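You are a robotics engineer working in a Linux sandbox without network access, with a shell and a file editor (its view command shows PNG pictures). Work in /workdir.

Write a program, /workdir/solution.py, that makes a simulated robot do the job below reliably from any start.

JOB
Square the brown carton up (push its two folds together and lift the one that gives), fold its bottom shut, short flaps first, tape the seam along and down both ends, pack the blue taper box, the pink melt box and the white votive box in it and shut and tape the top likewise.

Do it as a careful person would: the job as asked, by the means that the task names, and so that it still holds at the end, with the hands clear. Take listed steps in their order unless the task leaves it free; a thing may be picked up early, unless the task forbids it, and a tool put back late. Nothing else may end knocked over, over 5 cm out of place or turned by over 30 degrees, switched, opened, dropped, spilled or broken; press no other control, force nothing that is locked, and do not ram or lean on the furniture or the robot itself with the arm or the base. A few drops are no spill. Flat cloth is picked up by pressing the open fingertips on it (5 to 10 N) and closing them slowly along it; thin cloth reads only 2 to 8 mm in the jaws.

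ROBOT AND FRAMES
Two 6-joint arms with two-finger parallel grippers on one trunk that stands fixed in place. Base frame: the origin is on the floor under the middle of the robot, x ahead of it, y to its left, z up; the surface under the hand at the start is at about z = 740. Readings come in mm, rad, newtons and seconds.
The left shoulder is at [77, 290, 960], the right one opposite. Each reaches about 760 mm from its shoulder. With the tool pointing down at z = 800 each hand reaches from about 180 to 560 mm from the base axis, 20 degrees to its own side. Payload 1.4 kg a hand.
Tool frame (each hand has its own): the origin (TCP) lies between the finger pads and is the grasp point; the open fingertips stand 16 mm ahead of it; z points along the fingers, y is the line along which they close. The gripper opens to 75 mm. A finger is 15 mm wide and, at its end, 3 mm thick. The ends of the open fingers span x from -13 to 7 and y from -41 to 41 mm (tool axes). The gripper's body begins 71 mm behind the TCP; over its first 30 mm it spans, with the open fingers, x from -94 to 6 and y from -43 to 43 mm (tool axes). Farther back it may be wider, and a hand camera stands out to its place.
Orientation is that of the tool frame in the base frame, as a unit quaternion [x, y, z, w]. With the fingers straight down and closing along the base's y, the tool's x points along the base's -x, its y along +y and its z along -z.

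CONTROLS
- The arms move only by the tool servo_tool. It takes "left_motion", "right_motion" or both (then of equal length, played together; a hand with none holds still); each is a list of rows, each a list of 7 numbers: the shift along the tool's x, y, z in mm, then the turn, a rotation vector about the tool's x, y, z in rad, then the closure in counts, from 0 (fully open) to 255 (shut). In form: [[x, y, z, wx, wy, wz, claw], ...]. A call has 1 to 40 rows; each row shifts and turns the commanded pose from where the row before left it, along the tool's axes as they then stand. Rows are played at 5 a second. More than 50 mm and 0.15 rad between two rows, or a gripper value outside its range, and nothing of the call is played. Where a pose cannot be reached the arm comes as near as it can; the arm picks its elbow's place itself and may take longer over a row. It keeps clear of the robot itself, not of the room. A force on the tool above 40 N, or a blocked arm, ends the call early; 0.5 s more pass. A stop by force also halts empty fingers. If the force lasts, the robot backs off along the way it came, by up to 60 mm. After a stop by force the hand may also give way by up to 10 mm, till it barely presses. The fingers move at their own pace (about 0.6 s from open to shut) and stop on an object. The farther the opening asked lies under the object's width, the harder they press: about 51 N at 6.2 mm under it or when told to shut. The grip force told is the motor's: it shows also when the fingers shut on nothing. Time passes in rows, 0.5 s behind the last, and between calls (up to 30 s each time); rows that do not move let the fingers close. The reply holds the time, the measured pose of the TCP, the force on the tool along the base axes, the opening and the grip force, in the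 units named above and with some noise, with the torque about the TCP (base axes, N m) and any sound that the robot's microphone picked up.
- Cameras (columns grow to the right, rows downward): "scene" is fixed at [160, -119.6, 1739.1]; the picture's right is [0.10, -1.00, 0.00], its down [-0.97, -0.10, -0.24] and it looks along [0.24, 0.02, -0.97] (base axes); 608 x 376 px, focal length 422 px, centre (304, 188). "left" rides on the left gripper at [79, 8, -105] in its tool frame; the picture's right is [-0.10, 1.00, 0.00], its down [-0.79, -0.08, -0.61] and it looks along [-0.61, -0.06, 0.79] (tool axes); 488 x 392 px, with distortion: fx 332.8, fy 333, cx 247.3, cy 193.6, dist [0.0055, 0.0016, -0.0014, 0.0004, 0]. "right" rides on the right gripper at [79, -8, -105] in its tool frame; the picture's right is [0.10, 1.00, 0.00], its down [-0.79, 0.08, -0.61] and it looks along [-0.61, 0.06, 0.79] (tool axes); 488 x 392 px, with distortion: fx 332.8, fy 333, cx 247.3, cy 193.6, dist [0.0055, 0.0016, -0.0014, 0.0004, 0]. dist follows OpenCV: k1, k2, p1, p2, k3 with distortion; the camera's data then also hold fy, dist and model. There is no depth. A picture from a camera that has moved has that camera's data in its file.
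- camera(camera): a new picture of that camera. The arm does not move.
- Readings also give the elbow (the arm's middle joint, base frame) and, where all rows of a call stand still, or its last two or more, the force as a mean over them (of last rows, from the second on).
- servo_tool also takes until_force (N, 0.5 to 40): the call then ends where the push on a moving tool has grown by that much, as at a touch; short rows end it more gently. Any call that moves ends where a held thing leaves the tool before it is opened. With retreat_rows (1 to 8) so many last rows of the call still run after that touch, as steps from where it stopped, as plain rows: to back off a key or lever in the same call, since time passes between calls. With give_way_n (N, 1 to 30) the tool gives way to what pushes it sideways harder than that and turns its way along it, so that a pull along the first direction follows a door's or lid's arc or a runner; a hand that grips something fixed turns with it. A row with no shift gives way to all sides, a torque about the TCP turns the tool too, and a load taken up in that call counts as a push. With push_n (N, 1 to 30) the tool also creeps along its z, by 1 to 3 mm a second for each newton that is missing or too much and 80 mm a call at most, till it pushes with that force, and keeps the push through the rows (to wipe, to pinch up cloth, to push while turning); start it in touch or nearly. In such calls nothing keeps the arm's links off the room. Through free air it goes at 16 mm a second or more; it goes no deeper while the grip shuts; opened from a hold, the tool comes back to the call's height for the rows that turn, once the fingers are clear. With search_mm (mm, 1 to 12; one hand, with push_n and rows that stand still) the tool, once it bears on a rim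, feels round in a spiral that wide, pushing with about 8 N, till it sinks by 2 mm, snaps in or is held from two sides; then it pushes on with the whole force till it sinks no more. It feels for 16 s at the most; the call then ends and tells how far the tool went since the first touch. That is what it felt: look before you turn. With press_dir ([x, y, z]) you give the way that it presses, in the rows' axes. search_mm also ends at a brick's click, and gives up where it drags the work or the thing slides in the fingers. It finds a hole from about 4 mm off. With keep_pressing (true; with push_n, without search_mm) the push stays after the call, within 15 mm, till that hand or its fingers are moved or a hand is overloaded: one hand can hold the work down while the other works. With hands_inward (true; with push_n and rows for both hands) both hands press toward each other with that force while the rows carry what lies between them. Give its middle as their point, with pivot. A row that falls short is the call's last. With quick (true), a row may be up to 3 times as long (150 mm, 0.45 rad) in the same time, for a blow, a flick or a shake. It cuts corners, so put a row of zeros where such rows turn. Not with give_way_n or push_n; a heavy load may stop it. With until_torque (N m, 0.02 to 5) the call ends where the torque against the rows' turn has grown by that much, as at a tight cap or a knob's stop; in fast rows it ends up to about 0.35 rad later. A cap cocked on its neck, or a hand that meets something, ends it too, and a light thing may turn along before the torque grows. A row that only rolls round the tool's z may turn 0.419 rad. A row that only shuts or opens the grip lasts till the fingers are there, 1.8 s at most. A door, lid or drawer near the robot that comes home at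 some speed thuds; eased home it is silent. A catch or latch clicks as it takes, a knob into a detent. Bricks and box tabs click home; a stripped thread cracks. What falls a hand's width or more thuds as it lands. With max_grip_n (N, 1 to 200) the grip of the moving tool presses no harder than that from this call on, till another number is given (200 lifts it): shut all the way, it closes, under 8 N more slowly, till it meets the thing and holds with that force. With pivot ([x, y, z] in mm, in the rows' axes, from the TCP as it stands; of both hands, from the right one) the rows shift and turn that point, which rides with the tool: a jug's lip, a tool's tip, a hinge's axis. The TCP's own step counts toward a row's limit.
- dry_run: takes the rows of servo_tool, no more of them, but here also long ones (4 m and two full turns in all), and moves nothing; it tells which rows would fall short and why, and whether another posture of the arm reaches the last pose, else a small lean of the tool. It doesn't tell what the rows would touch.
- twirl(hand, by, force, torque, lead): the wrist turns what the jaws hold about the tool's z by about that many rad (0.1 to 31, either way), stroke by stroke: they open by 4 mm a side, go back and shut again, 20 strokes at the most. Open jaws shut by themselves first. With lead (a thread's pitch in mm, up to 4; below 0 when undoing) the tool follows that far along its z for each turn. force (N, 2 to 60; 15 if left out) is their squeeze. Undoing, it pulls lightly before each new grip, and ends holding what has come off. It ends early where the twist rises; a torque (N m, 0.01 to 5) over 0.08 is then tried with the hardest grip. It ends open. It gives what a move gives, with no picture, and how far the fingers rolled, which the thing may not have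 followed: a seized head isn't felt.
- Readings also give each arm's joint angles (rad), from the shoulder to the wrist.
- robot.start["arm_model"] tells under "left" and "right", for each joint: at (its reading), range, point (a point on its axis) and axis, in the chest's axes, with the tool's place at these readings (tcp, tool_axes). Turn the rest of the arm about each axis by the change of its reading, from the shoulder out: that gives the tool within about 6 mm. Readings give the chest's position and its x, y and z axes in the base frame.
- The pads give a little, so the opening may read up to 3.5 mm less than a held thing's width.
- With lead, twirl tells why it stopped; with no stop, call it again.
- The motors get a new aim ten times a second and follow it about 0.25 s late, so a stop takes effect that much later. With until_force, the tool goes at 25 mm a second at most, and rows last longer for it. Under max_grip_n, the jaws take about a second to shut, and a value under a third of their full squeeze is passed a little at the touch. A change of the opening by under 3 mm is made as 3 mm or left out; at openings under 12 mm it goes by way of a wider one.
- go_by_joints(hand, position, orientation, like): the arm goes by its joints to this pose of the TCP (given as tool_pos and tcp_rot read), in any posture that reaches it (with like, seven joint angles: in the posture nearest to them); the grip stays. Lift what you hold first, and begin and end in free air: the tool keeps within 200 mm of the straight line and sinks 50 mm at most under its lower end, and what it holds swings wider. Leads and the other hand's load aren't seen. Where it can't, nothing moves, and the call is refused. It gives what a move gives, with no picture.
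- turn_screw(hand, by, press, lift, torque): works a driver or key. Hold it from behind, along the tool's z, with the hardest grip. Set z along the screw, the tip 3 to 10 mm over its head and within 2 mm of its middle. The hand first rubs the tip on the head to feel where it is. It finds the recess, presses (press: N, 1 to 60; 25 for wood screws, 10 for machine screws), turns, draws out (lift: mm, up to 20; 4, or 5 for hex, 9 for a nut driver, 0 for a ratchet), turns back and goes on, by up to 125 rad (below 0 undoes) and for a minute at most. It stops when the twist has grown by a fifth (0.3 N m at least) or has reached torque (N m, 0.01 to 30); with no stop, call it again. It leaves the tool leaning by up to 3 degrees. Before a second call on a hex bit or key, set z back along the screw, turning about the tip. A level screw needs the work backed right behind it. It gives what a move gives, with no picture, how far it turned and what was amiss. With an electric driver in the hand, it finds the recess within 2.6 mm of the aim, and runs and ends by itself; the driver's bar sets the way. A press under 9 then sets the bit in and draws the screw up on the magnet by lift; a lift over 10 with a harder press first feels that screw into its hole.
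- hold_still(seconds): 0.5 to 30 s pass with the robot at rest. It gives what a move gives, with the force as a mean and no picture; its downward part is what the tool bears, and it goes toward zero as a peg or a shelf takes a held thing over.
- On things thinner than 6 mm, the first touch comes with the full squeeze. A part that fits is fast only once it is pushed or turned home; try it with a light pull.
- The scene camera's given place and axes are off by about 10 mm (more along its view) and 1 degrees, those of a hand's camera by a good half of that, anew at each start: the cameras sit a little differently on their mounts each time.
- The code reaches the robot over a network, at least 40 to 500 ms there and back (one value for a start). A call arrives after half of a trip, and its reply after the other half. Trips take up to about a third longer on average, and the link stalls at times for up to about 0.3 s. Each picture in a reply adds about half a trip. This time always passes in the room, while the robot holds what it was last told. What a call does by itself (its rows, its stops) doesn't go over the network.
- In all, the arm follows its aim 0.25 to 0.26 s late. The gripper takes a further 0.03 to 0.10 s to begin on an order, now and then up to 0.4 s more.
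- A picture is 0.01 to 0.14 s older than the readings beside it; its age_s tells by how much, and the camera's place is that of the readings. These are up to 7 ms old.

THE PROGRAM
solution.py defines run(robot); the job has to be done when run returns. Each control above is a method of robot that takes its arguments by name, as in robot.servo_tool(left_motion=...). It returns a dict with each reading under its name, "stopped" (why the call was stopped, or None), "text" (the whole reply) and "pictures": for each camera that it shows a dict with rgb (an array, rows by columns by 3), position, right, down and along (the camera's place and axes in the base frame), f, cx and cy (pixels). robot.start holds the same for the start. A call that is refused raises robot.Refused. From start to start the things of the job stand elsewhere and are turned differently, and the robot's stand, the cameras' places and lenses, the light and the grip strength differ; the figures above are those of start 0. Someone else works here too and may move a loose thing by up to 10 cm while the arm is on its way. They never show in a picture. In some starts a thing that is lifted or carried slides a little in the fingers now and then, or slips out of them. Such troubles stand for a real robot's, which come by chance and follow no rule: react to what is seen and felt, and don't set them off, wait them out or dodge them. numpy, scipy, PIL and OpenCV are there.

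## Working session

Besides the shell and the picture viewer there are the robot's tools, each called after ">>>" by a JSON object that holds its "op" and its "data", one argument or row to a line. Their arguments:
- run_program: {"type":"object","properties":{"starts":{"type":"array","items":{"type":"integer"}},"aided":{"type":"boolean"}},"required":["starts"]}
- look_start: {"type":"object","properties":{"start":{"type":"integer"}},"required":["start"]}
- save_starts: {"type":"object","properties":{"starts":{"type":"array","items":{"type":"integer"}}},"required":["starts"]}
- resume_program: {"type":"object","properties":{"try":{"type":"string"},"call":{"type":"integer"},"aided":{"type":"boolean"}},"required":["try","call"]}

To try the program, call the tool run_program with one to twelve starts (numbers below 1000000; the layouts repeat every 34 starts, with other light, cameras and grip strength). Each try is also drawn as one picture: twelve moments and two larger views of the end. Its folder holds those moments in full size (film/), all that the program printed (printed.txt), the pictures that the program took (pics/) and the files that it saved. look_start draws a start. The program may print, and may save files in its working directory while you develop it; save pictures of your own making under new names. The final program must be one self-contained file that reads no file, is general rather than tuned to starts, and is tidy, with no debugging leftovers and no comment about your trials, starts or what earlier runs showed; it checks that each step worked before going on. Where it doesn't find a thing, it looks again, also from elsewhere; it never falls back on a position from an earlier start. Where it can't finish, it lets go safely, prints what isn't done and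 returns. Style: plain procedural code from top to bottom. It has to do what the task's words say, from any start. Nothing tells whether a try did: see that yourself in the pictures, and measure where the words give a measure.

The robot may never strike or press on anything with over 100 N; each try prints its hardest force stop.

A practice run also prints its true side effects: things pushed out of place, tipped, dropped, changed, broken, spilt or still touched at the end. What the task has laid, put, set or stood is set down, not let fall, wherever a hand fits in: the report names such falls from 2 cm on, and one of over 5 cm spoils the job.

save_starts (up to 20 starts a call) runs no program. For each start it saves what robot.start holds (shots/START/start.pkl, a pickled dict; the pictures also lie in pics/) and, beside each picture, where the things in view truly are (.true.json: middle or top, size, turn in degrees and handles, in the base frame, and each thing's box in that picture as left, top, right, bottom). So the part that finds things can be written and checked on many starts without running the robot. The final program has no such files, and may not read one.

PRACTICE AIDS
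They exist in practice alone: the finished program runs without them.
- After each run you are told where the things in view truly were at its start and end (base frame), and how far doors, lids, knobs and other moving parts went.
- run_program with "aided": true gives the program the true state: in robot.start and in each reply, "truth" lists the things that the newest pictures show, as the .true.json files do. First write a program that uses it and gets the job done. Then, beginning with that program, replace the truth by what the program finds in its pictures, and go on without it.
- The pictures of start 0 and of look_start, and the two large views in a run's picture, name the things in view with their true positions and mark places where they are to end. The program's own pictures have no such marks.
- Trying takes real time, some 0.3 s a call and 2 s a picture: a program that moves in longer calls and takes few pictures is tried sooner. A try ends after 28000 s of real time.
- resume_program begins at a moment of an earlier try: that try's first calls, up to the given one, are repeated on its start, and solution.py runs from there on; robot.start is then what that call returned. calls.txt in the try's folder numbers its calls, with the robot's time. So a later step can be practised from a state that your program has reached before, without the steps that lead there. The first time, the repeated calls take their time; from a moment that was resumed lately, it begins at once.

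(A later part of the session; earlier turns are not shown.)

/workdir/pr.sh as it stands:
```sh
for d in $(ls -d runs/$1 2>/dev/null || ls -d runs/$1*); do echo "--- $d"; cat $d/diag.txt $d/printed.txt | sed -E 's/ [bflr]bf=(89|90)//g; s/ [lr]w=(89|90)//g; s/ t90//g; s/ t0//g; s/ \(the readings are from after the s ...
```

>>> {"op": "run_program", "data": {
  "starts": [72,77,80,81,88,79,71,78,83,86,87,93],
  "aided": true
}}

```text
start 72: the program ran to its end; ended at 504 s after 203 calls; force stops 0; side effects: none; picture: runs/094_start72/film.png
truly, at the start (base frame, mm): brown carton middle [513.0, -79.0, 742.0], turned -83.0 degrees; blue taper box middle [479.0, 277.0, 753.0], turned -178.0 degrees; brown carton inside top [468.0, -84.0, 818.0], turned -83.0 degrees; pink melt box middle [455.0, 144.0, 757.0], turned -8.0 degrees; white votive box middle [728.0, 294.0, 760.0], turned 58.0 degrees; brown carton left bottom flap middle [425.0, -59.0, 748.0], turned to 0.0 degrees (shut 90.0, open 0.0); brown carton front bottom flap middle [424.0, -89.0, 742.0], turned to 0.0 degrees (shut 90.0, open 0.0); brown carton back bottom flap middle [442.0, -238.0, 751.0], turned to 0.0 degrees (shut 90.0, open 0.0); brown carton left wall middle [509.0, -49.0, 748.0], turned to 2.0 degrees (shut 90.0, open 0.0); brown carton back wall middle [530.0, -228.0, 751.0], turned to 178.0 degrees (shut 90.0, open 0.0); pink wax bloom middle [498.0, 444.0, 766.0], turned 95.0 degrees; brown carton left top flap middle [593.0, -39.0, 748.0], turned to 0.0 degrees (shut 90.0, open 0.0); brown carton front top flap middle [601.0, -68.0, 742.0], turned to 0.0 degrees (shut 90.0, open 0.0); purple wax rosette middle [498.0, 386.0, 766.0], turned 132.0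 degrees; brown carton back top flap middle [618.0, -217.0, 751.0], turned to 0.0 degrees (shut 90.0, open 0.0); teal wax rosette middle [558.0, 386.0, 766.0], turned -154.0 degrees
truly, at the end (base frame, mm): brown carton middle [501.0, -8.0, 866.0], turned 128.0 degrees; blue taper box middle [407.0, 629.0, 753.0], turned -90.0 degrees; brown carton inside top [440.0, -55.0, 911.0], turned 128.0 degrees; pink melt box middle [411.0, 472.0, 757.0], turned 91.0 degrees; white votive box middle [411.0, 337.0, 760.0], turned 89.0 degrees
truly, parts that move: brown carton left bottom flap turns from 90 (shut) to 0 (open) degrees: 0 at the start, 0 to 0.4 on the way, -0 at the end; brown carton front bottom flap turns from 90 (shut) to 0 (open) degrees: 0 at the start, -0.4 to 0.3 on the way, 0.3 at the end; brown carton back bottom flap turns from 90 (shut) to 0 (open) degrees: 0 at the start, -16 to 0.4 on the way, -3.3 at the end; brown carton left wall turns from 90 (shut) to 0 (open) degrees: 2 at the start, 2 to 135 on the way, 87.4 at the end; brown carton back wall turns from 90 (shut) to 0 (open) degrees: 178 at the start, 45 to 178 on the way, 92.6 at the end; brown carton left top flap turns from 90 (shut) to 0 (open) degrees: 0 at the start, 0 to 0 on the way, 0 at the end; brown carton front top flap turns from 90 (shut) to 0 (open) degrees: 0 at the start, 0 to 4.1 on the way, 0.6 at the end; brown carton back top flap turns from 90 (shut) to 0 (open) degrees: 0 at the start, -0.3 to 1.4 on the way, 0.7 at the end
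GAVE UP at 7 fold the near short bottom flap the carton was moved meanwhile [7, 7, 7]

start 77: the program ran to its end; ended at 587 s after 215 calls; force stops 0; side effects: none; picture: runs/094_start77/film.png
truly, at the start (base frame, mm): blue taper box middle [640.0, 112.0, 753.0], turned -19.0 degrees; brown carton inside top [481.0, -128.0, 818.0], turned -100.0 degrees; pink melt box middle [482.0, 111.0, 757.0], turned 6.0 degrees; white votive box middle [683.0, 4.0, 760.0], turned 2.0 degrees; brown carton back bottom flap middle [411.0, -268.0, 751.0], turned to 0.0 degrees (shut 90.0, open 0.0); concrete candle trough middle [578.0, 490.0, 763.0], turned -90.0 degrees; brown carton front bottom flap middle [437.0, -120.0, 742.0], turned to 0.0 degrees (shut 90.0, open 0.0); yellow wax bloom middle [498.0, 686.0, 766.0], turned -53.0 degrees; brown carton left bottom flap middle [446.0, -91.0, 748.0], turned to 0.0 degrees (shut 90.0, open 0.0); pink wax bloom middle [498.0, 294.0, 766.0], turned 95.0 degrees; wooden tube wick middle [558.0, 686.0, 771.0], turned -90.0 degrees; orange wax rosette middle [498.0, 744.0, 766.0], turned -90.0 degrees; purple wax rosette middle [498.0, 236.0, 766.0], turned 132.0 degrees; brown carton back wall middle [498.0, -283.0, 751.0], turned to 178.0 degrees (shut 90.0, open 0.0); brown carton left wall middle [530.0, -106.0, 748.0], turned to 2.0 degrees (shut 90.0, open 0.0); plant board middle [558.0, 715.0, 750.0], turned -90.0 degrees
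truly, at the end (base frame, mm): brown carton middle [505.0, -12.0, 866.0], turned 125.0 degrees; brown carton inside top [442.0, -57.0, 911.0], turned 125.0 degrees; white votive box middle [415.0, 235.0, 760.0], turned -91.0 degrees
truly, parts that move: brown carton back bottom flap turns from 90 (shut) to 0 (open) degrees: 0 at the start, -15.8 to 0 on the way, -4.5 at the end; brown carton front bottom flap turns from 90 (shut) to 0 (open) degrees: 0 at the start, -0.5 to 0.4 on the way, -0.4 at the end; brown carton left bottom flap turns from 90 (shut) to 0 (open) degrees: 0 at the start, -0.1 to 0.4 on the way, -0.1 at the end; brown carton back wall turns from 90 (shut) to 0 (open) degrees: 178 at the start, 45 to 178 on the way, 92.6 at the end; brown carton left wall turns from 90 (shut) to 0 (open) degrees: 2 at the start, 2 to 135 on the way, 87.4 at the end; brown carton left top flap turns from 90 (shut) to 0 (open) degrees: 0 at the start, 0 to 0 on the way, 0 at the end; brown carton front top flap turns from 90 (shut) to 0 (open) degrees: 0 at the start, 0 to 4.1 on the way, 0.5 at the end; brown carton back top flap turns from 90 (shut) to 0 (open) degrees: 0 at the start, -0.3 to 2.1 on the way, 1 at the end
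GAVE UP at 7 fold the near short bottom flap the carton was moved meanwhile [7, 7, 7]

start 80: the program ran to its end; ended at 579 s after 223 calls; force stops 0; side effects: none; picture: runs/094_start80/film.png
truly, at the start (base frame, mm): blue taper box middle [521.0, 78.0, 753.0], turned -33.0 degrees; brown carton inside top [444.0, -224.0, 818.0], turned -99.0 degrees; pink melt box middle [436.0, -44.0, 757.0], turned 10.0 degrees; white votive box middle [702.0, -30.0, 760.0], turned 24.0 degrees; brown carton back bottom flap middle [377.0, -365.0, 751.0], turned to 0.0 degrees (shut 90.0, open 0.0); brown carton front bottom flap middle [401.0, -217.0, 742.0], turned to 0.0 degrees (shut 90.0, open 0.0); brown carton left bottom flap middle [409.0, -188.0, 748.0], turned to 0.0 degrees (shut 90.0, open 0.0); brown carton back wall middle [465.0, -379.0, 751.0], turned to 178.0 degrees (shut 90.0, open 0.0); brown carton left wall middle [493.0, -201.0, 748.0], turned to 2.0 degrees (shut 90.0, open 0.0); pink wax bloom middle [498.0, 244.0, 766.0], turned 95.0 degrees; brown carton back top flap middle [553.0, -393.0, 751.0], turned to 0.0 degrees (shut 90.0, open 0.0); concrete candle trough middle [578.0, 440.0, 763.0], turned -90.0 degrees; purple wax rosette middle [498.0, 186.0, 766.0], turned 132.0 degrees; brown carton front top flap middle [576.0, -245.0, 742.0], turned to 0.0 degrees (shut 90.0, open 0.0); brown carton left top flap middle [577.0, -214.0, 748.0], turned to 0.0 degrees (shut 90.0, open 0.0); yellow wax bloom middle [498.0, 636.0, 766.0], turned -53.0 degrees
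truly, at the end (base frame, mm): brown carton middle [502.0, -4.0, 866.0], turned 131.0 degrees; blue taper box middle [418.0, 412.0, 753.0], turned 91.0 degrees; brown carton inside top [445.0, -55.0, 911.0], turned 131.0 degrees; white votive box middle [418.0, 232.0, 760.0], turned -89.0 degrees
truly, parts that move: brown carton back bottom flap turns from 90 (shut) to 0 (open) degrees: 0 at the start, -15.7 to 0 on the way, -3.6 at the end; brown carton front bottom flap turns from 90 (shut) to 0 (open) degrees: 0 at the start, -0.4 to 1.1 on the way, 1.1 at the end; brown carton left bottom flap turns from 90 (shut) to 0 (open) degrees: 0 at the start, -0.1 to 0.6 on the way, -0.1 at the end; brown carton back wall turns from 90 (shut) to 0 (open) degrees: 178 at the start, 45 to 178 on the way, 93.7 at the end; brown carton left wall turns from 90 (shut) to 0 (open) degrees: 2 at the start, 2 to 135 on the way, 86.3 at the end; brown carton back top flap turns from 90 (shut) to 0 (open) degrees: 0 at the start, -1.2 to 1.4 on the way, 0.7 at the end; brown carton front top flap turns from 90 (shut) to 0 (open) degrees: 0 at the start, 0 to 4.1 on the way, 0.9 at the end; brown carton left top flap turns from 90 (shut) to 0 (open) degrees: 0 at the start, 0 to 0 on the way, 0 at the end
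GAVE UP at 7 fold the near short bottom flap the carton was moved meanwhile [7, 7, 7]

start 81: the program ran to its end; ended at 540 s after 203 calls; force stops 0; side effects: none; picture: runs/094_start81/film.png
truly, at the start (base frame, mm): brown carton middle [528.0, -105.0, 742.0], turned -90.0 degrees; blue taper box middle [458.0, 185.0, 753.0], turned 155.0 degrees; brown carton inside top [483.0, -105.0, 818.0], turned -90.0 degrees; pink melt box middle [473.0, 65.0, 757.0], turned -4.0 degrees; white votive box middle [700.0, 106.0, 760.0], turned 105.0 degrees; brown carton front bottom flap middle [439.0, -105.0, 742.0], turned to 0.0 degrees (shut 90.0, open 0.0); brown carton back bottom flap middle [439.0, -255.0, 751.0], turned to 0.0 degrees (shut 90.0, open 0.0); brown carton left bottom flap middle [443.0, -75.0, 748.0], turned to 0.0 degrees (shut 90.0, open 0.0); brown carton left wall middle [528.0, -75.0, 748.0], turned to 2.0 degrees (shut 90.0, open 0.0); brown carton back wall middle [528.0, -255.0, 751.0], turned to 178.0 degrees (shut 90.0, open 0.0); pink wax bloom middle [498.0, 344.0, 766.0], turned 95.0 degrees; concrete candle trough middle [578.0, 540.0, 763.0], turned -90.0 degrees; purple wax rosette middle [498.0, 286.0, 766.0], turned 132.0 degrees; yellow wax bloom middle [498.0, 736.0, 766.0], turned -53.0 degrees; brown carton left top flap middle [613.0, -75.0, 748.0], turned to 0.0 degrees (shut 90.0, open 0.0); brown carton front top flap middle [617.0, -105.0, 742.0], turned to 0.0 degrees (shut 90.0, open 0.0)
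truly, at the end (base frame, mm): brown carton middle [501.0, -11.0, 866.0], turned 132.0 degrees; brown carton inside top [444.0, -62.0, 911.0], turned 132.0 degrees; white votive box middle [415.0, 231.0, 760.0], turned 91.0 degrees
truly, parts that move: brown carton front bottom flap turns from 90 (shut) to 0 (open) degrees: 0 at the start, -1.2 to 0.3 on the way, -1.2 at the end; brown carton back bottom flap turns from 90 (shut) to 0 (open) degrees: 0 at the start, -15.1 to 0.4 on the way, -3 at the end; brown carton left bottom flap turns from 90 (shut) to 0 (open) degrees: 0 at the start, -0.7 to 0.3 on the way, -0.7 at the end; brown carton left wall turns from 90 (shut) to 0 (open) degrees: 2 at the start, 2 to 135 on the way, 86.2 at the end; brown carton back wall turns from 90 (shut) to 0 (open) degrees: 178 at the start, 45 to 178 on the way, 93.8 at the end; brown carton left top flap turns from 90 (shut) to 0 (open) degrees: 0 at the start, 0 to 0 on the way, 0 at the end; brown carton front top flap turns from 90 (shut) to 0 (open) degrees: 0 at the start, 0 to 3.8 on the way, 0.4 at the end; brown carton back top flap turns from 90 (shut) to 0 (open) degrees: 0 at the start, 0 to 2.3 on the way, 1 at the end
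GAVE UP at 7 fold the near short bottom flap the carton was moved meanwhile [7, 7, 7]

start 88: the program ran to its end; ended at 871 s after 357 calls; force stops 0; side effects: none; picture: runs/094_start88/film.png
truly, at the start (base frame, mm): brown carton middle [491.0, -165.0, 742.0], turned -63.0 degrees; blue taper box middle [461.0, 105.0, 753.0], turned 11.0 degrees; brown carton inside top [451.0, -185.0, 818.0], turned -63.0 degrees; pink melt box middle [436.0, -2.0, 757.0], turned 177.0 degrees; white votive box middle [672.0, -43.0, 760.0], turned -72.0 degrees; brown carton left bottom flap middle [402.0, -176.0, 748.0], turned to 0.0 degrees (shut 90.0, open 0.0); brown carton front bottom flap middle [412.0, -205.0, 742.0], turned to 0.0 degrees (shut 90.0, open 0.0); brown carton back bottom flap middle [479.0, -339.0, 751.0], turned to 0.0 degrees (shut 90.0, open 0.0); brown carton left wall middle [478.0, -138.0, 748.0], turned to 2.0 degrees (shut 90.0, open 0.0); brown carton back wall middle [558.0, -299.0, 751.0], turned to 178.0 degrees (shut 90.0, open 0.0); brown carton left top flap middle [553.0, -100.0, 748.0], turned to 0.0 degrees (shut 90.0, open 0.0); brown carton front top flap middle [570.0, -125.0, 742.0], turned to 0.0 degrees (shut 90.0, open 0.0); pink wax bloom middle [498.0, 294.0, 766.0], turned 95.0 degrees; brown carton back top flap middle [638.0, -259.0, 751.0], turned to 0.0 degrees (shut 90.0, open 0.0); purple wax rosette middle [498.0, 236.0, 766.0], turned 132.0 degrees; concrete candle trough middle [578.0, 490.0, 763.0], turned -90.0 degrees
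truly, at the end (base frame, mm): brown carton middle [471.0, -75.0, 866.0], turned 149.0 degrees; blue taper box middle [414.0, 536.0, 753.0], turned 90.0 degrees; brown carton inside top [432.0, -141.0, 911.0], turned 149.0 degrees; pink melt box middle [415.0, 383.0, 757.0], turned -90.0 degrees; white votive box middle [415.0, 233.0, 760.0], turned -90.0 degrees
truly, parts that move: brown carton left bottom flap turns from 90 (shut) to 0 (open) degrees: 0 at the start, 0 to 163 on the way, 92 at the end; brown carton front bottom flap turns from 90 (shut) to 0 (open) degrees: 0 at the start, -0.2 to 90.4 on the way, 52.4 at the end; brown carton back bottom flap turns from 90 (shut) to 0 (open) degrees: 0 at the start, -15.1 to 90.4 on the way, 53.1 at the end; brown carton left wall turns from 90 (shut) to 0 (open) degrees: 2 at the start, 2 to 135 on the way, 87.4 at the end; brown carton back wall turns from 90 (shut) to 0 (open) degrees: 178 at the start, 45 to 178 on the way, 92.6 at the end; brown carton left top flap turns from 90 (shut) to 0 (open) degrees: 0 at the start, 0 to 0 on the way, -0 at the end; brown carton front top flap turns from 90 (shut) to 0 (open) degrees: 0 at the start, -5.1 to 5.1 on the way, 1.1 at the end; brown carton back top flap turns from 90 (shut) to 0 (open) degrees: 0 at the start, -4.4 to 5.9 on the way, 0.6 at the end
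GAVE UP at 13 tape the bottom a pose is out of reach [7, 11, 13, 13, 13, 13]

start 79: the program ran to its end; ended at 840 s after 295 calls; force stops 0; side effects: none; picture: runs/094_start79/film.png
truly, at the start (base frame, mm): brown carton middle [429.0, -194.0, 742.0], turned -86.0 degrees; blue taper box middle [622.0, 74.0, 753.0], turned -148.0 degrees; brown carton inside top [384.0, -197.0, 818.0], turned -86.0 degrees; pink melt box middle [464.0, -10.0, 757.0], turned 149.0 degrees; white votive box middle [620.0, -39.0, 760.0], turned 1.0 degrees; brown carton front bottom flap middle [340.0, -200.0, 742.0], turned to 0.0 degrees (shut 90.0, open 0.0); brown carton left bottom flap middle [342.0, -170.0, 748.0], turned to 0.0 degrees (shut 90.0, open 0.0); brown carton back bottom flap middle [350.0, -349.0, 751.0], turned to 0.0 degrees (shut 90.0, open 0.0); concrete candle trough middle [528.0, 440.0, 763.0], turned -90.0 degrees; brown carton left wall middle [427.0, -164.0, 748.0], turned to 2.0 degrees (shut 90.0, open 0.0); brown carton back wall middle [439.0, -343.0, 751.0], turned to 178.0 degrees (shut 90.0, open 0.0); yellow wax bloom middle [448.0, 636.0, 766.0], turned -53.0 degrees; pink wax bloom middle [448.0, 244.0, 766.0], turned 95.0 degrees; wooden tube wick middle [508.0, 636.0, 771.0], turned -90.0 degrees; brown carton left top flap middle [511.0, -158.0, 748.0], turned to 0.0 degrees (shut 90.0, open 0.0); brown carton front top flap middle [517.0, -188.0, 742.0], turned to 0.0 degrees (shut 90.0, open 0.0)
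truly, at the end (base frame, mm): brown carton middle [392.0, -157.0, 866.0], turned 149.0 degrees; blue taper box middle [365.0, 405.0, 753.0], turned -90.0 degrees; brown carton inside top [352.0, -223.0, 911.0], turned 149.0 degrees; white votive box middle [364.0, 230.0, 760.0], turned -91.0 degrees; brown carton back bottom flap middle [304.0, -289.0, 955.0], turned to -7.0 degrees (shut 90.0, open 0.0)
truly, parts that move: brown carton front bottom flap turns from 90 (shut) to 0 (open) degrees: 0 at the start, -0.2 to 72.8 on the way, 38.3 at the end; brown carton left bottom flap turns from 90 (shut) to 0 (open) degrees: 0 at the start, 0 to 160.4 on the way, 94 at the end; brown carton back bottom flap turns from 90 (shut) to 0 (open) degrees: 0 at the start, -18.4 to 0.4 on the way, -7 at the end; brown carton left wall turns from 90 (shut) to 0 (open) degrees: 2 at the start, 2 to 135.1 on the way, 87.4 at the end; brown carton back wall turns from 90 (shut) to 0 (open) degrees: 178 at the start, 45 to 178 on the way, 92.6 at the end; brown carton left top flap turns from 90 (shut) to 0 (open) degrees: 0 at the start, 0 to 0 on the way, -0 at the end; brown carton front top flap turns from 90 (shut) to 0 (open) degrees: 0 at the start, -5.8 to 4.1 on the way, 1.1 at the end; brown carton back top flap turns from 90 (shut) to 0 (open) degrees: 0 at the start, -1.6 to 10.2 on the way, 0.9 at the end
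GAVE UP at 11 fold the far long bottom flap the carton was moved meanwhile [11, 11, 11]

start 71: the program ran to its end; ended at 707 s after 288 calls; force stops 0; side effects: none; picture: runs/094_start71/film.png
truly, at the start (base frame, mm): brown carton middle [453.0, -145.0, 742.0], turned -78.0 degrees; blue taper box middle [377.0, 168.0, 753.0], turned -171.0 degrees; brown carton inside top [409.0, -155.0, 818.0], turned -78.0 degrees; pink melt box middle [490.0, 57.0, 757.0], turned -9.0 degrees; white votive box middle [612.0, 90.0, 760.0], turned -90.0 degrees; concrete candle trough middle [478.0, 540.0, 763.0], turned -90.0 degrees; pink wax bloom middle [398.0, 344.0, 766.0], turned 95.0 degrees; brown carton left bottom flap middle [363.0, -134.0, 748.0], turned to 0.0 degrees (shut 90.0, open 0.0); brown carton front bottom flap middle [366.0, -164.0, 742.0], turned to 0.0 degrees (shut 90.0, open 0.0); purple wax rosette middle [398.0, 286.0, 766.0], turned 132.0 degrees; plant board middle [458.0, 315.0, 750.0], turned -90.0 degrees; teal wax rosette middle [458.0, 286.0, 766.0], turned -154.0 degrees; tall wax cactus middle [518.0, 315.0, 782.0], turned -117.0 degrees; brown carton left wall middle [447.0, -116.0, 748.0], turned to 2.0 degrees (shut 90.0, open 0.0); brown carton back bottom flap middle [397.0, -311.0, 751.0], turned to 0.0 degrees (shut 90.0, open 0.0); wooden tube wick middle [458.0, 736.0, 771.0], turned -90.0 degrees
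truly, at the end (base frame, mm): brown carton middle [384.0, -162.0, 866.0], turned 150.0 degrees; blue taper box middle [315.0, 540.0, 753.0], turned -89.0 degrees; brown carton inside top [346.0, -229.0, 911.0], turned 150.0 degrees; pink melt box middle [316.0, 383.0, 757.0], turned 90.0 degrees; white votive box middle [316.0, 241.0, 760.0], turned 90.0 degrees; brown carton back bottom flap middle [301.0, -296.0, 955.0], turned to -5.8 degrees (shut 90.0, open 0.0)
truly, parts that move: brown carton left bottom flap turns from 90 (shut) to 0 (open) degrees: 0 at the start, 0 to 164.4 on the way, 96.7 at the end; brown carton front bottom flap turns from 90 (shut) to 0 (open) degrees: 0 at the start, -0.2 to 73.7 on the way, 37.6 at the end; brown carton left wall turns from 90 (shut) to 0 (open) degrees: 2 at the start, 2 to 135.1 on the way, 87.8 at the end; brown carton back bottom flap turns from 90 (shut) to 0 (open) degrees: 0 at the start, -14.3 to 2.1 on the way, -5.8 at the end; brown carton left top flap turns from 90 (shut) to 0 (open) degrees: 0 at the start, 0 to 0 on the way, -0 at the end; brown carton front top flap turns from 90 (shut) to 0 (open) degrees: 0 at the start, -6.4 to 5.9 on the way, -1.3 at the end; brown carton back wall turns from 90 (shut) to 0 (open) degrees: 178 at the start, 45 to 178 on the way, 92.2 at the end; brown carton back top flap turns from 90 (shut) to 0 (open) degrees: 0 at the start, -2.5 to 9.8 on the way, 1.6 at the end
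GAVE UP at 11 fold the far long bottom flap the carton was moved meanwhile [5, 11, 11, 11]

start 78: the program ran to its end; ended at 1302 s after 569 calls; force stops 0; side effects: none; picture: runs/094_start78/film.png
truly, at the start (base frame, mm): brown carton middle [435.0, -85.0, 742.0], turned -91.0 degrees; blue taper box middle [485.0, 228.0, 753.0], turned 5.0 degrees; brown carton inside top [390.0, -85.0, 818.0], turned -91.0 degrees; pink melt box middle [465.0, 116.0, 757.0], turned 114.0 degrees; white votive box middle [613.0, 126.0, 760.0], turned -169.0 degrees; brown carton back bottom flap middle [345.0, -234.0, 751.0], turned to 0.0 degrees (shut 90.0, open 0.0); brown carton front bottom flap middle [346.0, -84.0, 742.0], turned to 0.0 degrees (shut 90.0, open 0.0); brown carton back wall middle [434.0, -235.0, 751.0], turned to 178.0 degrees (shut 90.0, open 0.0); brown carton left bottom flap middle [350.0, -54.0, 748.0], turned to 0.0 degrees (shut 90.0, open 0.0); brown carton left wall middle [435.0, -55.0, 748.0], turned to 2.0 degrees (shut 90.0, open 0.0); brown carton back top flap middle [522.0, -236.0, 751.0], turned to 0.0 degrees (shut 90.0, open 0.0); brown carton front top flap middle [524.0, -86.0, 742.0], turned to 0.0 degrees (shut 90.0, open 0.0); brown carton left top flap middle [520.0, -56.0, 748.0], turned to 0.0 degrees (shut 90.0, open 0.0); purple wax rosette middle [448.0, 336.0, 766.0], turned 132.0 degrees; teal wax rosette middle [508.0, 336.0, 766.0], turned -154.0 degrees; pink wax bloom middle [448.0, 394.0, 766.0], turned 95.0 degrees
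truly, at the end (base frame, mm): brown carton middle [345.0, -115.0, 792.0], turned 118.0 degrees; pink melt box middle [444.0, -116.0, 790.0], turned -146.0 degrees; white votive box middle [411.0, -73.0, 793.0], turned -152.0 degrees
truly, parts that move: brown carton back bottom flap turns from 90 (shut) to 0 (open) degrees: 0 at the start, -19 to 90.5 on the way, 90 at the end; brown carton front bottom flap turns from 90 (shut) to 0 (open) degrees: 0 at the start, -1.5 to 90.5 on the way, 90 at the end; brown carton back wall turns from 90 (shut) to 0 (open) degrees: 178 at the start, 45 to 178 on the way, 92.5 at the end; brown carton left bottom flap turns from 90 (shut) to 0 (open) degrees: 0 at the start, 0 to 163.2 on the way, 89.7 at the end; brown carton left wall turns from 90 (shut) to 0 (open) degrees: 2 at the start, 2 to 135 on the way, 87.5 at the end; brown carton back top flap turns from 90 (shut) to 0 (open) degrees: 0 at the start, -2.9 to 6.6 on the way, -1.2 at the end; brown carton front top flap turns from 90 (shut) to 0 (open) degrees: 0 at the start, -6 to 8.1 on the way, -0 at the end; brown carton left top flap turns from 90 (shut) to 0 (open) degrees: 0 at the start, -0.4 to 0 on the way, -0.3 at the end
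GAVE UP at 20 crease that flap the flap at the near end did not give [11, 20, 20, 20, 20, 20]

start 83: the program ran to its end; ended at 675 s after 277 calls; force stops 0; side effects: none; picture: runs/094_start83/film.png
truly, at the start (base frame, mm): brown carton middle [422.0, -120.0, 742.0], turned -102.0 degrees; blue taper box middle [394.0, 181.0, 753.0], turned 0.0 degrees; brown carton inside top [378.0, -110.0, 818.0], turned -102.0 degrees; pink melt box middle [386.0, 63.0, 757.0], turned -177.0 degrees; white votive box middle [553.0, 79.0, 760.0], turned 2.0 degrees; brown carton left bottom flap middle [345.0, -72.0, 748.0], turned to 0.0 degrees (shut 90.0, open 0.0); brown carton back bottom flap middle [303.0, -247.0, 751.0], turned to 0.0 degrees (shut 90.0, open 0.0); purple wax rosette middle [348.0, 286.0, 766.0], turned 132.0 degrees; brown carton front bottom flap middle [335.0, -101.0, 742.0], turned to 0.0 degrees (shut 90.0, open 0.0); teal wax rosette middle [408.0, 286.0, 766.0], turned -154.0 degrees; brown carton back wall middle [389.0, -266.0, 751.0], turned to 178.0 degrees (shut 90.0, open 0.0); brown carton left wall middle [428.0, -90.0, 748.0], turned to 2.0 degrees (shut 90.0, open 0.0); plant board middle [408.0, 315.0, 750.0], turned -90.0 degrees; tall wax cactus middle [468.0, 315.0, 782.0], turned -117.0 degrees; brown carton back top flap middle [476.0, -285.0, 751.0], turned to 0.0 degrees (shut 90.0, open 0.0); brown carton left top flap middle [511.0, -109.0, 748.0], turned to 0.0 degrees (shut 90.0, open 0.0)
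truly, at the end (base frame, mm): brown carton middle [401.0, -158.0, 866.0], turned 148.0 degrees; brown carton inside top [361.0, -223.0, 911.0], turned 148.0 degrees; white votive box middle [272.0, 229.0, 760.0], turned -90.0 degrees; brown carton back bottom flap middle [312.0, -288.0, 955.0], turned to -6.5 degrees (shut 90.0, open 0.0)
truly, parts that move: brown carton left bottom flap turns from 90 (shut) to 0 (open) degrees: 0 at the start, 0 to 159.3 on the way, 89.2 at the end; brown carton back bottom flap turns from 90 (shut) to 0 (open) degrees: 0 at the start, -16.8 to 0 on the way, -6.5 at the end; brown carton front bottom flap turns from 90 (shut) to 0 (open) degrees: 0 at the start, -0.2 to 71.2 on the way, 39 at the end; brown carton back wall turns from 90 (shut) to 0 (open) degrees: 178 at the start, 45 to 178 on the way, 92.5 at the end; brown carton left wall turns from 90 (shut) to 0 (open) degrees: 2 at the start, 2 to 135 on the way, 87.5 at the end; brown carton back top flap turns from 90 (shut) to 0 (open) degrees: 0 at the start, -0.8 to 7.6 on the way, 1.4 at the end; brown carton left top flap turns from 90 (shut) to 0 (open) degrees: 0 at the start, 0 to 0 on the way, 0 at the end; brown carton front top flap turns from 90 (shut) to 0 (open) degrees: 0 at the start, -4.2 to 4.1 on the way, -0.8 at the end
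GAVE UP at 11 fold the far long bottom flap the carton was moved meanwhile [11, 11, 11]

start 86: the program ran to its end; ended at 939 s after 424 calls; force stops 0; side effects: tape gun is still touched; picture: runs/094_start86/film.png
truly, at the start (base frame, mm): brown carton middle [428.0, -55.0, 742.0], turned -90.0 degrees; blue taper box middle [398.0, 200.0, 753.0], turned 2.0 degrees; brown carton inside top [383.0, -55.0, 818.0], turned -90.0 degrees; pink melt box middle [396.0, 118.0, 757.0], turned 5.0 degrees; white votive box middle [628.0, 174.0, 760.0], turned -110.0 degrees; brown carton back bottom flap middle [339.0, -205.0, 751.0], turned to 0.0 degrees (shut 90.0, open 0.0); brown carton back wall middle [428.0, -205.0, 751.0], turned to 178.0 degrees (shut 90.0, open 0.0); brown carton front bottom flap middle [339.0, -55.0, 742.0], turned to 0.0 degrees (shut 90.0, open 0.0); purple wax rosette middle [398.0, 336.0, 766.0], turned 132.0 degrees; brown carton left bottom flap middle [343.0, -25.0, 748.0], turned to 0.0 degrees (shut 90.0, open 0.0); brown carton left wall middle [428.0, -25.0, 748.0], turned to 2.0 degrees (shut 90.0, open 0.0); teal wax rosette middle [458.0, 336.0, 766.0], turned -154.0 degrees; brown carton back top flap middle [517.0, -205.0, 751.0], turned to 0.0 degrees (shut 90.0, open 0.0); pink wax bloom middle [398.0, 394.0, 766.0], turned 95.0 degrees; brown carton front top flap middle [517.0, -55.0, 742.0], turned to 0.0 degrees (shut 90.0, open 0.0); plant board middle [458.0, 365.0, 750.0], turned -90.0 degrees
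truly, at the end (base frame, mm): brown carton middle [437.0, -89.0, 866.0], turned 146.0 degrees; blue taper box middle [312.0, 591.0, 753.0], turned 89.0 degrees; brown carton inside top [395.0, -153.0, 911.0], turned 146.0 degrees; pink melt box middle [311.0, 427.0, 757.0], turned 89.0 degrees; white votive box middle [310.0, 289.0, 760.0], turned 89.0 degrees; green tape gun middle [203.0, -32.0, 1058.0], turned -28.0 degrees; brown carton right bottom flap middle [334.0, -114.0, 911.0], turned to 93.2 degrees (shut 90.0, open 0.0); brown carton right wall middle [303.0, -92.0, 866.0], turned to 87.5 degrees (shut 90.0, open 0.0); brown carton back bottom flap middle [368.0, -182.0, 917.0], turned to 90.3 degrees (shut 90.0, open 0.0); brown carton front bottom flap middle [416.0, -121.0, 917.0], turned to 90.2 degrees (shut 90.0, open 0.0); brown carton right top flap middle [303.0, -92.0, 782.0], turned to 0.0 degrees (shut 90.0, open 0.0); brown carton back wall middle [347.0, -213.0, 866.0], turned to 92.5 degrees (shut 90.0, open 0.0); brown carton left bottom flap middle [450.0, -188.0, 911.0], turned to 93.6 degrees (shut 90.0, open 0.0); brown carton front top flap middle [437.0, -89.0, 778.0], turned to 0.0 degrees (shut 90.0, open 0.0)
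truly, parts that move: brown carton back bottom flap turns from 90 (shut) to 0 (open) degrees: 0 at the start, -19 to 90.4 on the way, 90.3 at the end; brown carton back wall turns from 90 (shut) to 0 (open) degrees: 178 at the start, 45 to 178 on the way, 92.5 at the end; brown carton front bottom flap turns from 90 (shut) to 0 (open) degrees: 0 at the start, -0.2 to 90.4 on the way, 90.2 at the end; brown carton left bottom flap turns from 90 (shut) to 0 (open) degrees: 0 at the start, 0 to 164 on the way, 93.6 at the end; brown carton left wall turns from 90 (shut) to 0 (open) degrees: 2 at the start, 2 to 135 on the way, 87.5 at the end; brown carton back top flap turns from 90 (shut) to 0 (open) degrees: 0 at the start, -3.5 to 8.8 on the way, 2 at the end; brown carton front top flap turns from 90 (shut) to 0 (open) degrees: 0 at the start, -4.3 to 6 on the way, 0 at the end; brown carton left top flap turns from 90 (shut) to 0 (open) degrees: 0 at the start, 0 to 0 on the way, 0 at the end
GAVE UP at 13 tape the bottom a move fell short [7, 9, 11, 13, 13, 13, 13]

start 87: the program ran to its end; ended at 677 s after 272 calls; force stops 0; side effects: none; picture: runs/094_start87/film.png
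truly, at the start (base frame, mm): brown carton middle [389.0, -137.0, 742.0], turned -90.0 degrees; blue taper box middle [348.0, 100.0, 753.0], turned 2.0 degrees; brown carton inside top [344.0, -137.0, 818.0], turned -90.0 degrees; pink melt box middle [323.0, 15.0, 757.0], turned -4.0 degrees; white votive box middle [546.0, 51.0, 760.0], turned 79.0 degrees; brown carton back bottom flap middle [299.0, -287.0, 751.0], turned to 0.0 degrees (shut 90.0, open 0.0); brown carton back wall middle [388.0, -287.0, 751.0], turned to 178.0 degrees (shut 90.0, open 0.0); brown carton front bottom flap middle [300.0, -137.0, 742.0], turned to 0.0 degrees (shut 90.0, open 0.0); brown carton left bottom flap middle [304.0, -107.0, 748.0], turned to 0.0 degrees (shut 90.0, open 0.0); brown carton left wall middle [389.0, -107.0, 748.0], turned to 2.0 degrees (shut 90.0, open 0.0); purple wax rosette middle [348.0, 236.0, 766.0], turned 132.0 degrees; teal wax rosette middle [408.0, 236.0, 766.0], turned -154.0 degrees; brown carton back top flap middle [477.0, -287.0, 751.0], turned to 0.0 degrees (shut 90.0, open 0.0); brown carton front top flap middle [477.0, -137.0, 742.0], turned to 0.0 degrees (shut 90.0, open 0.0); brown carton left top flap middle [474.0, -107.0, 748.0], turned to 0.0 degrees (shut 90.0, open 0.0); pink wax bloom middle [348.0, 294.0, 766.0], turned 95.0 degrees
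truly, at the end (base frame, mm): brown carton middle [390.0, -144.0, 866.0], turned 157.0 degrees; brown carton inside top [359.0, -215.0, 911.0], turned 157.0 degrees; white votive box middle [267.0, 237.0, 760.0], turned 91.0 degrees; brown carton back bottom flap middle [321.0, -287.0, 955.0], turned to -7.0 degrees (shut 90.0, open 0.0)
truly, parts that move: brown carton back bottom flap turns from 90 (shut) to 0 (open) degrees: 0 at the start, -19.2 to 0 on the way, -7 at the end; brown carton back wall turns from 90 (shut) to 0 (open) degrees: 178 at the start, 45 to 178 on the way, 92.6 at the end; brown carton front bottom flap turns from 90 (shut) to 0 (open) degrees: 0 at the start, -0.2 to 74.1 on the way, 38.6 at the end; brown carton left bottom flap turns from 90 (shut) to 0 (open) degrees: 0 at the start, 0 to 161.7 on the way, 91.7 at the end; brown carton left wall turns from 90 (shut) to 0 (open) degrees: 2 at the start, 2 to 135.1 on the way, 87.4 at the end; brown carton back top flap turns from 90 (shut) to 0 (open) degrees: 0 at the start, -0.4 to 9.2 on the way, 1.1 at the end; brown carton front top flap turns from 90 (shut) to 0 (open) degrees: 0 at the start, -8.7 to 4.2 on the way, -0.6 at the end; brown carton left top flap turns from 90 (shut) to 0 (open) degrees: 0 at the start, 0 to 0 on the way, 0 at the end
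GAVE UP at 11 fold the far long bottom flap the carton was moved meanwhile [11, 11, 11]

start 93: the program ran to its end; ended at 588 s after 208 calls; force stops 0; side effects: none; picture: runs/094_start93/film.png
truly, at the start (base frame, mm): brown carton middle [510.0, -60.0, 742.0], turned -87.0 degrees; blue taper box middle [471.0, 296.0, 753.0], turned -12.0 degrees; brown carton inside top [466.0, -63.0, 818.0], turned -87.0 degrees; pink melt box middle [403.0, 177.0, 757.0], turned 87.0 degrees; white votive box middle [659.0, 198.0, 760.0], turned -13.0 degrees; brown carton left bottom flap middle [424.0, -35.0, 748.0], turned to 0.0 degrees (shut 90.0, open 0.0); brown carton front bottom flap middle [421.0, -65.0, 742.0], turned to 0.0 degrees (shut 90.0, open 0.0); brown carton left wall middle [508.0, -30.0, 748.0], turned to 2.0 degrees (shut 90.0, open 0.0); purple wax rosette middle [498.0, 386.0, 766.0], turned 132.0 degrees; brown carton back bottom flap middle [430.0, -215.0, 751.0], turned to 0.0 degrees (shut 90.0, open 0.0); teal wax rosette middle [558.0, 386.0, 766.0], turned -154.0 degrees; brown carton right bottom flap middle [435.0, -245.0, 744.0], turned to -0.0 degrees (shut 90.0, open 0.0); pink wax bloom middle [498.0, 444.0, 766.0], turned 95.0 degrees; brown carton left top flap middle [593.0, -26.0, 748.0], turned to 0.0 degrees (shut 90.0, open 0.0); plant board middle [558.0, 415.0, 750.0], turned -90.0 degrees; brown carton front top flap middle [599.0, -56.0, 742.0], turned to 0.0 degrees (shut 90.0, open 0.0)
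truly, at the end (base frame, mm): brown carton middle [501.0, -13.0, 866.0], turned 126.0 degrees; blue taper box middle [407.0, 520.0, 753.0], turned 90.0 degrees; brown carton inside top [439.0, -58.0, 911.0], turned 126.0 degrees; white votive box middle [412.0, 356.0, 760.0], turned 89.0 degrees
truly, parts that move: brown carton left bottom flap turns from 90 (shut) to 0 (open) degrees: 0 at the start, 0 to 0.4 on the way, 0.4 at the end; brown carton front bottom flap turns from 90 (shut) to 0 (open) degrees: 0 at the start, -0.3 to 0.6 on the way, 0.3 at the end; brown carton left wall turns from 90 (shut) to 0 (open) degrees: 2 at the start, 2 to 135 on the way, 87.4 at the end; brown carton back bottom flap turns from 90 (shut) to 0 (open) degrees: 0 at the start, -15.8 to 0.2 on the way, -3.7 at the end; brown carton right bottom flap turns from 90 (shut) to 0 (open) degrees: -0 at the start, -0 to 139.1 on the way, 88.4 at the end; brown carton left top flap turns from 90 (shut) to 0 (open) degrees: 0 at the start, 0 to 0 on the way, 0 at the end; brown carton front top flap turns from 90 (shut) to 0 (open) degrees: 0 at the start, 0 to 4.1 on the way, 0.5 at the end; brown carton back wall turns from 90 (shut) to 0 (open) degrees: 178 at the start, 45 to 178 on the way, 92.6 at the end
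GAVE UP at 7 fold the near short bottom flap the carton was moved meanwhile [7, 7, 7]
```

```bash
cd /workdir; for s in 72 93 88; do G='standing|== (6|7|8|9|1[0-9]) |!!|stopped|leant' W=150 sh pr.sh 094_start$s; done
```

```text
--- runs/094_start72
 #127 339s == 6 stand the carton up [14:54] root(525,47,742) y-92
#138 s standing  (460,-84,125,-10,916) err(-2,-5,0,1) true(0,1,0,-3) fit(71,95)
 #139 372s == 7 fold the near short bottom flap [14:55] root(530,-52,866) y125
#140 s standing  (460,-84,125,-10,916) err(-3,-4,0,0) true(0,1,0,-3) fit(71,95)
#155 s standing  (441,-55,116,-3,916) err(-4,-4,0,0) true(0,79,0,-6) fit(60,93)
!! #155 fold the near short bottom flap: the carton was moved meanwhile fold_short:1541 confirm:1443
#158 s standing  (441,-55,116,-3,916) err(-3,-4,0,0) true(0,79,0,-6) fit(61,94)
#173 s standing  (424,-16,114,-3,916) err(-4,-3,1,0) true(0,91,0,-6) fit(60,93)
!! #173 fold the near short bottom flap: the carton was moved meanwhile fold_short:1541 confirm:1443
#176 s standing  (424,-16,114,-3,916) err(-4,-3,1,0) true(0,91,0,-6) fit(59,93)
#185 s standing  (458,-83,125,-3,916) err(-3,-4,0,1) true(0,84,0,-3) fit(65,95)
#200 s standing  (438,-53,128,-3,916) err(-4,-3,0,0) true(0,99,0,-3) fit(67,93)
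!! #200 fold the near short bottom flap: the carton was moved meanwhile fold_short:1541 confirm:1443
 #203 503s == 7 GAVE UP [14:58] root(501,-8,866) y128
--- runs/094_start93
 #132 400s == 6 stand the carton up [14:55] root(520,52,742) y-91
#143 s standing  (467,-92,125,-8,916) err(0,-1,1,0) true(0,1,0,-4) fit(68,95)
 #144 437s == 7 fold the near short bottom flap [14:56] root(535,-57,866) y125
#145 s standing  (467,-92,125,-8,916) err(0,-1,1,0) true(0,1,0,-4) fit(68,95)
#160 s standing  (441,-72,124,-3,916) err(-1,-1,1,-1) true(0,58,0,-7) fit(63,90)
!! #160 fold the near short bottom flap: the carton was moved meanwhile fold_short:1541 confirm:1443
#163 s standing  (441,-72,124,-3,916) err(-1,-2,0,0) true(0,58,0,-7) fit(62,90)
#178 s standing  (418,-44,135,-3,916) err(0,-1,1,-1) true(0,62,0,-7) fit(63,86)
!! #178 fold the near short bottom flap: the carton was moved meanwhile fold_short:1541 confirm:1443
#181 s standing  (418,-44,135,-3,916) err(0,-1,1,-1) true(0,62,0,-7) fit(65,91)
#190 s standing  (456,-85,124,-3,916) err(1,0,1,0) true(0,62,0,-3) fit(60,93)
#205 s standing  (437,-55,126,-3,916) err(1,-1,1,0) true(0,88,0,-4) fit(67,86)
!! #205 fold the near short bottom flap: the carton was moved meanwhile fold_short:1541 confirm:1443
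 #208 588s == 7 GAVE UP [15:00] root(501,-13,866) y126
--- runs/094_start88
 #143 412s == 6 stand the carton up [14:56] root(531,-46,742) y-99
#154 s standing  (460,-86,125,-9,916) err(1,-3,0,1) true(0,1,0,-3) fit(67,92)
 #155 446s == 7 fold the near short bottom flap [14:57] root(529,-52,866) y125
#156 s standing  (460,-86,125,-9,916) err(1,-3,0,1) true(0,1,0,-3) fit(68,92)
#171 s standing  (442,-59,116,-3,916) err(2,-3,-1,1) true(0,75,0,-6) fit(67,90)
!! #171 fold the near short bottom flap: the carton was moved meanwhile fold_short:1541 confirm:1443
#174 s standing  (442,-59,116,-3,916) err(2,-3,-1,1) true(0,75,0,-6) fit(67,91)
#189 s standing  (433,-39,117,-3,916) err(2,-2,0,1) true(0,78,0,-6) fit(66,89)
 #190 517s == 8 crease that flap [14:59] root(503,-7,866) y117
#191 s standing  (433,-39,117,-3,916) err(2,-3,0,1) true(0,78,0,-6) fit(65,90)
#207 s standing  (434,-30,118,-3,916) err(2,-1,0,0) true(0,109,0,-5) fit(65,91)
 #208 555s == 9 fold the far short bottom flap [15:00] root(503,3,866) y118
#209 s standing  (434,-30,118,-3,916) err(2,-1,0,-1) true(0,109,0,-5) fit(65,91)
#218 s standing  (454,-82,126,-2,916) err(3,-2,0,0) true(0,93,0,-3) fit(69,93)
#234 s standing  (470,-99,127,-3,916) err(2,-1,0,0) true(74,94,0,-3) fit(64,96)
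 #235 618s == 10 crease that flap [15:02] root(533,-56,866) y127
#236 s standing  (470,-99,127,-3,916) err(1,-1,0,0) true(74,94,0,-3) fit(64,95)
#252 s standing  (479,-101,126,-3,916) err(0,-3,-2,2) true(94,93,0,-6) fit(60,94)
 #253 651s == 11 fold the far long bottom flap [15:03] root(543,-59,866) y126
#254 s standing  (479,-101,126,-3,916) err(0,-4,-1,2) true(94,93,0,-6) fit(60,95)
#263 s standing  (458,-102,143,-3,916) err(2,-2,0,0) true(94,93,0,-3) fit(71,91)
#278 s standing  (426,-133,146,-3,916) err(2,-3,1,0) true(92,93,37,-6) fit(79,85)
!! #278 fold the far long bottom flap: the carton was moved meanwhile fold_long:1557 confirm:1443
#281 s standing  (426,-133,146,-3,916) err(2,-2,1,-1) true(92,93,37,-6) fit(79,85)
#296 s standing  (418,-148,148,-1,916) err(1,-3,0,-1) true(92,93,48,-6) fit(75,84)
 #297 754s == 12 fold the near long bottom flap [15:05] root(459,-83,866) y148
#298 s standing  (418,-148,148,-1,916) err(2,-3,0,-1) true(92,93,48,-6) fit(75,84)
#312 s standing  (426,-136,149,-3,916) err(2,-2,0,-1) true(92,93,48,48) fit(67,80)
 #313 790s == 13 tape the bottom [15:06] root(468,-72,866) y149
#328 s standing  (426,-136,149,-3,916) err(2,-2,0,-1) true(92,93,48,48) fit(66,80)
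#340 s standing  (427,-135,149,-3,916) err(1,-2,0,-1) true(92,93,90,90) fit(34,68)
   #341 tape_seam:1374 heard: thud | stopped in row 16 (right hand): the held thing left the tool
!! #343 tape the bottom: the right hand was held up with its load tape:1595 tape_seam:1374 travel:470
!! #348 tape the bottom: a pose is out of reach shift_gun:1563 travel:466 route:443
!! #351 tape the bottom: a pose is out of reach shift_gun:1563 travel:466 route:443
!! #354 tape the bottom: a pose is out of reach shift_gun:1563 travel:466 route:443
 #357 871s == 13 GAVE UP [15:09] root(471,-75,866) y149
```

```bash
cd /workdir && G='^.*#(3[2-5][0-9]) ' W=200 sh pr.sh 094_start88; G='== 13|#(3[4-9][0-9]|4[0-9][0-9]) ' W=200 sh pr.sh 094_start86; G='#(3[0-9][0-9]|4[0-9][0-9]|5[0-9][0-9])|contents' V='heard: rip$|heard: rip, rip$' W=200 sh pr.sh 094_start78
```

```text
--- runs/094_start88
#327 s gun  (432,-422,68) err(1,3,1) fit(80,100)
#328 s standing  (426,-136,149,-3,916) err(2,-2,0,-1) true(92,93,48,48) fit(66,80)
#340 s standing  (427,-135,149,-3,916) err(1,-2,0,-1) true(92,93,90,90) fit(34,68)
   #341 tape_seam:1374 heard: thud | stopped in row 16 (right hand): the held thing left the tool
!! #343 tape the bottom: the right hand was held up with its load tape:1595 tape_seam:1374 travel:470
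#348 s gun  (689,-433,83) err(1,3,1) fit(77,100)
!! #348 tape the bottom: a pose is out of reach shift_gun:1563 travel:466 route:443
#351 s gun  (689,-433,83) err(1,3,1) fit(77,100)
!! #351 tape the bottom: a pose is out of reach shift_gun:1563 travel:466 route:443
#354 s gun  (689,-433,83) err(1,3,1) fit(77,100)
!! #354 tape the bottom: a pose is out of reach shift_gun:1563 travel:466 route:443
 #357 871s == 13 GAVE UP [15:09] root(471,-75,866) y149
--- runs/094_start86
 #321 778s == 13 tape the bottom [15:06] root(438,-87,866) y147
#348 s standing  (392,-149,146,-3,916) err(0,-2,2,0) true(94,93,90,90) fit(41,63)
   #353 tape_seam:1379 heard: rip
   #354 tape_seam:1379 heard: rip
   #355 tape_seam:1380 heard: rip
   #358 tape_seam:1383 heard: rip
   #360 tape_seam:1386 heard: rip
   #363 tape_seam:1388 heard: rip
   #364 tape_seam:1388 heard: rip
   #369 tape_seam:1391 heard: rip
   #370 tape_seam:1391 heard: rip
   #371 tape_seam:1391 heard: rip, rip
   #372 tape_seam:1391 heard: rip
   #373 tape_seam:1391 heard: rip
   #375 tape_seam:1396 heard: rip
   #378 tape_seam:1398 right hand out of reach, approached as far as the arm can: row 8 (row 8: the arm would meet the robot's body; short by 11.0 mm and 0.017 rad)
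!! #379 tape the bottom: a move fell short tape:1595 tape_seam:1398 fly:1369
   #383 put_gun_down:1583 right hand out of reach, approached as far as the arm can: row 1 (row 1: the arm would meet the robot's body; short by 44.0 mm and 0.017 rad)
   #386 put_gun_down:1583 right hand out of reach, approached as far as the arm can: row 1 (row 1: the arm would meet the robot's body; short by 46.0 mm and 0.017 rad)
   #388 park:485 right hand out of reach, approached as far as the arm can: row 1 (row 1: the arm would meet the robot's body; short by 17.0 mm and 0.0 rad)
!! #389 tape the bottom: a move fell short seek_gun:1453 seek:876 park:485
   #391 put_gun_down:1583 right hand out of reach, approached as far as the arm can: row 1 (row 1: the arm would meet the robot's body; short by 25.0 mm and 0.017 rad)
   #394 put_gun_down:1583 right hand out of reach, approached as far as the arm can: row 1 (row 1: the arm would meet the robot's body; short by 25.0 mm and 0.017 rad)
   #396 park:485 right hand out of reach, approached as far as the arm can: row 1 (row 1: the arm would meet the robot's body; short by 26.0 mm and 0.017 rad)
!! #397 tape the bottom: a move fell short seek_gun:1453 seek:876 park:485
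   #399 put_gun_down:1583 right hand out of reach, approached as far as the arm can: row 1 (row 1: the arm would meet the robot's body; short by 47.0 mm and 0.035 rad)
   #402 put_gun_down:1583 right hand out of reach, approached as far as the arm can: row 1 (row 1: the arm would meet the robot's body; short by 24.0 mm and 0.017 rad)
   #404 park:485 right hand out of reach, approached as far as the arm can: row 1 (row 1: the arm would meet the robot's body; short by 27.0 mm and 0.017 rad)
!! #405 tape the bottom: a move fell short seek_gun:1453 seek:876 park:485
   #407 put_gun_down:1583 right hand out of reach, approached as far as the arm can: row 1 (row 1: the arm would meet the robot's body; short by 23.0 mm and 0.017 rad)
   #410 put_gun_down:1583 right hand out of reach, approached as far as the arm can: row 1 (row 1: the arm would meet the robot's body; short by 46.0 mm and 0.017 rad)
 #412 939s == 13 GAVE UP [15:13] root(437,-89,866) y146 lbf=93 lw=87 rbf=93 rw=87
--- runs/094_start78
   #331 tape_seam:1402 heard: snap
#344 s standing  tape100 (392,-137,150,-3,916) err(5,-4,1,0) true(96,96,90,90) fit(64,77)
    peek #346 25 0
    peek #349 40 -55
 #351 829s == 14 turn the carton over [15:10] root(433,-72,866) y150
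#352 s standing  tape100 (392,-137,150,-2,916) err(5,-5,0,0) true(96,96,90,90) fit(66,76)
#353 s standing  tape100 (392,-137,150,-2,916) err(5,-5,0,-1) true(96,96,90,90) fit(63,77)
#365 s standing  tape100 (422,-39,173,-2,916) err(7,-3,1,-1) true(96,96,90,90) fit(62,93)
#383 s standing  (427,-39,171,2,842) err(5,-5,1,-4) true(0,0,1,1) fit(69,96)
 #384 907s == 15 pack the blue box [15:13] root(436,37,792) y-9
#385 s standing  (427,-39,171,2,842) err(4,-4,1,-2) true(0,0,1,1) fit(72,97)
#394 s standing  (394,-20,49,2,842) err(5,-3,1,-1) true(0,0,1,0) fit(76,90)
#396 l box  blue (368,590,270) err(0,6,0) fit(80,100)
   #407 grip:372 the left forearm leant on something, up to 5 N
   #408 lower_box:1300 the left forearm leant on something, up to 5 N
    contents [('b', '(4,-19,747,773,1,0)'), ('p', '(320,313,740,774,41,0)'), ('w', '(211,218,740,780,41,0)')] (395,-22) 49
 #409 969s == 16 pack the pink box [15:15] root(335,26,792) y49 lw=87 rw=87
#411 s standing  (395,-22,49,2,842) err(5,-3,0,0) true(0,0,1,-1) fit(74,91)
#413 l box  pink (369,425,270) err(0,0,1) fit(100,100)
    contents [('b', '(4,-19,747,773,1,0)'), ('p', '(-38,-9,773,807,-89,0)'), ('w', '(211,218,740,780,41,0)')] (395,-22) 49
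 #426 1011s == 17 pack the white box [15:16] root(335,26,792) y49 lw=87 rw=87
#428 s standing  (395,-22,49,2,842) err(5,-4,1,0) true(0,0,1,-2) fit(77,91)
#430 l box  white (369,280,90) err(-1,0,0) fit(95,87)
    contents [('b', '(3,-19,747,773,0,0)'), ('p', '(-53,-10,773,807,-85,0)'), ('w', '(2,-3,773,813,89,0)')] (396,-21) 50
 #444 1053s == 18 turn the carton round [15:18] root(335,26,792) y50 lw=87 rw=87
#446 s standing  (396,-21,50,2,842) err(5,-5,0,0) true(0,0,1,-2) fit(75,92)
#455 s standing  (408,-81,124,2,842) err(5,-4,0,0) true(0,0,0,-1) fit(75,94)
 #456 1087s == 19 fold the near short top flap [15:18] root(346,-127,792) y124
#457 s standing  (408,-81,124,2,842) err(5,-4,0,0) true(0,0,0,-1) fit(75,93)
#472 s standing  (408,-80,123,2,842) err(4,-3,1,0) true(0,72,0,-1) fit(73,93)
 #473 1120s == 20 crease that flap [15:19] root(345,-125,792) y123
#474 s standing  (408,-80,123,2,842) err(3,-3,1,0) true(0,72,0,-1) fit(73,93)
!! #488 crease that flap: the flap at the near end did not give crease_short:1546 crease_flap:1174
#493 s standing  (410,-78,122,2,842) err(5,-5,0,0) true(0,87,0,-1) fit(76,95)
!! #507 crease that flap: the flap at the near end did not give crease_short:1546 crease_flap:1174
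#512 s standing  (411,-78,121,2,842) err(4,-4,0,0) true(0,89,0,-1) fit(77,95)
!! #526 crease that flap: the flap at the near end did not give crease_short:1546 crease_flap:1174
#531 s standing  (412,-79,120,2,842) err(5,-4,1,0) true(0,90,0,-1) fit(78,95)
!! #545 crease that flap: the flap at the near end did not give crease_short:1546 crease_flap:1174
#550 s standing  (412,-78,119,2,842) err(5,-4,1,0) true(0,91,0,-1) fit(77,95)
!! #564 crease that flap: the flap at the near end did not give crease_short:1546 crease_flap:1174
 #569 1302s == 20 GAVE UP [15:25] root(345,-115,792) y118
```

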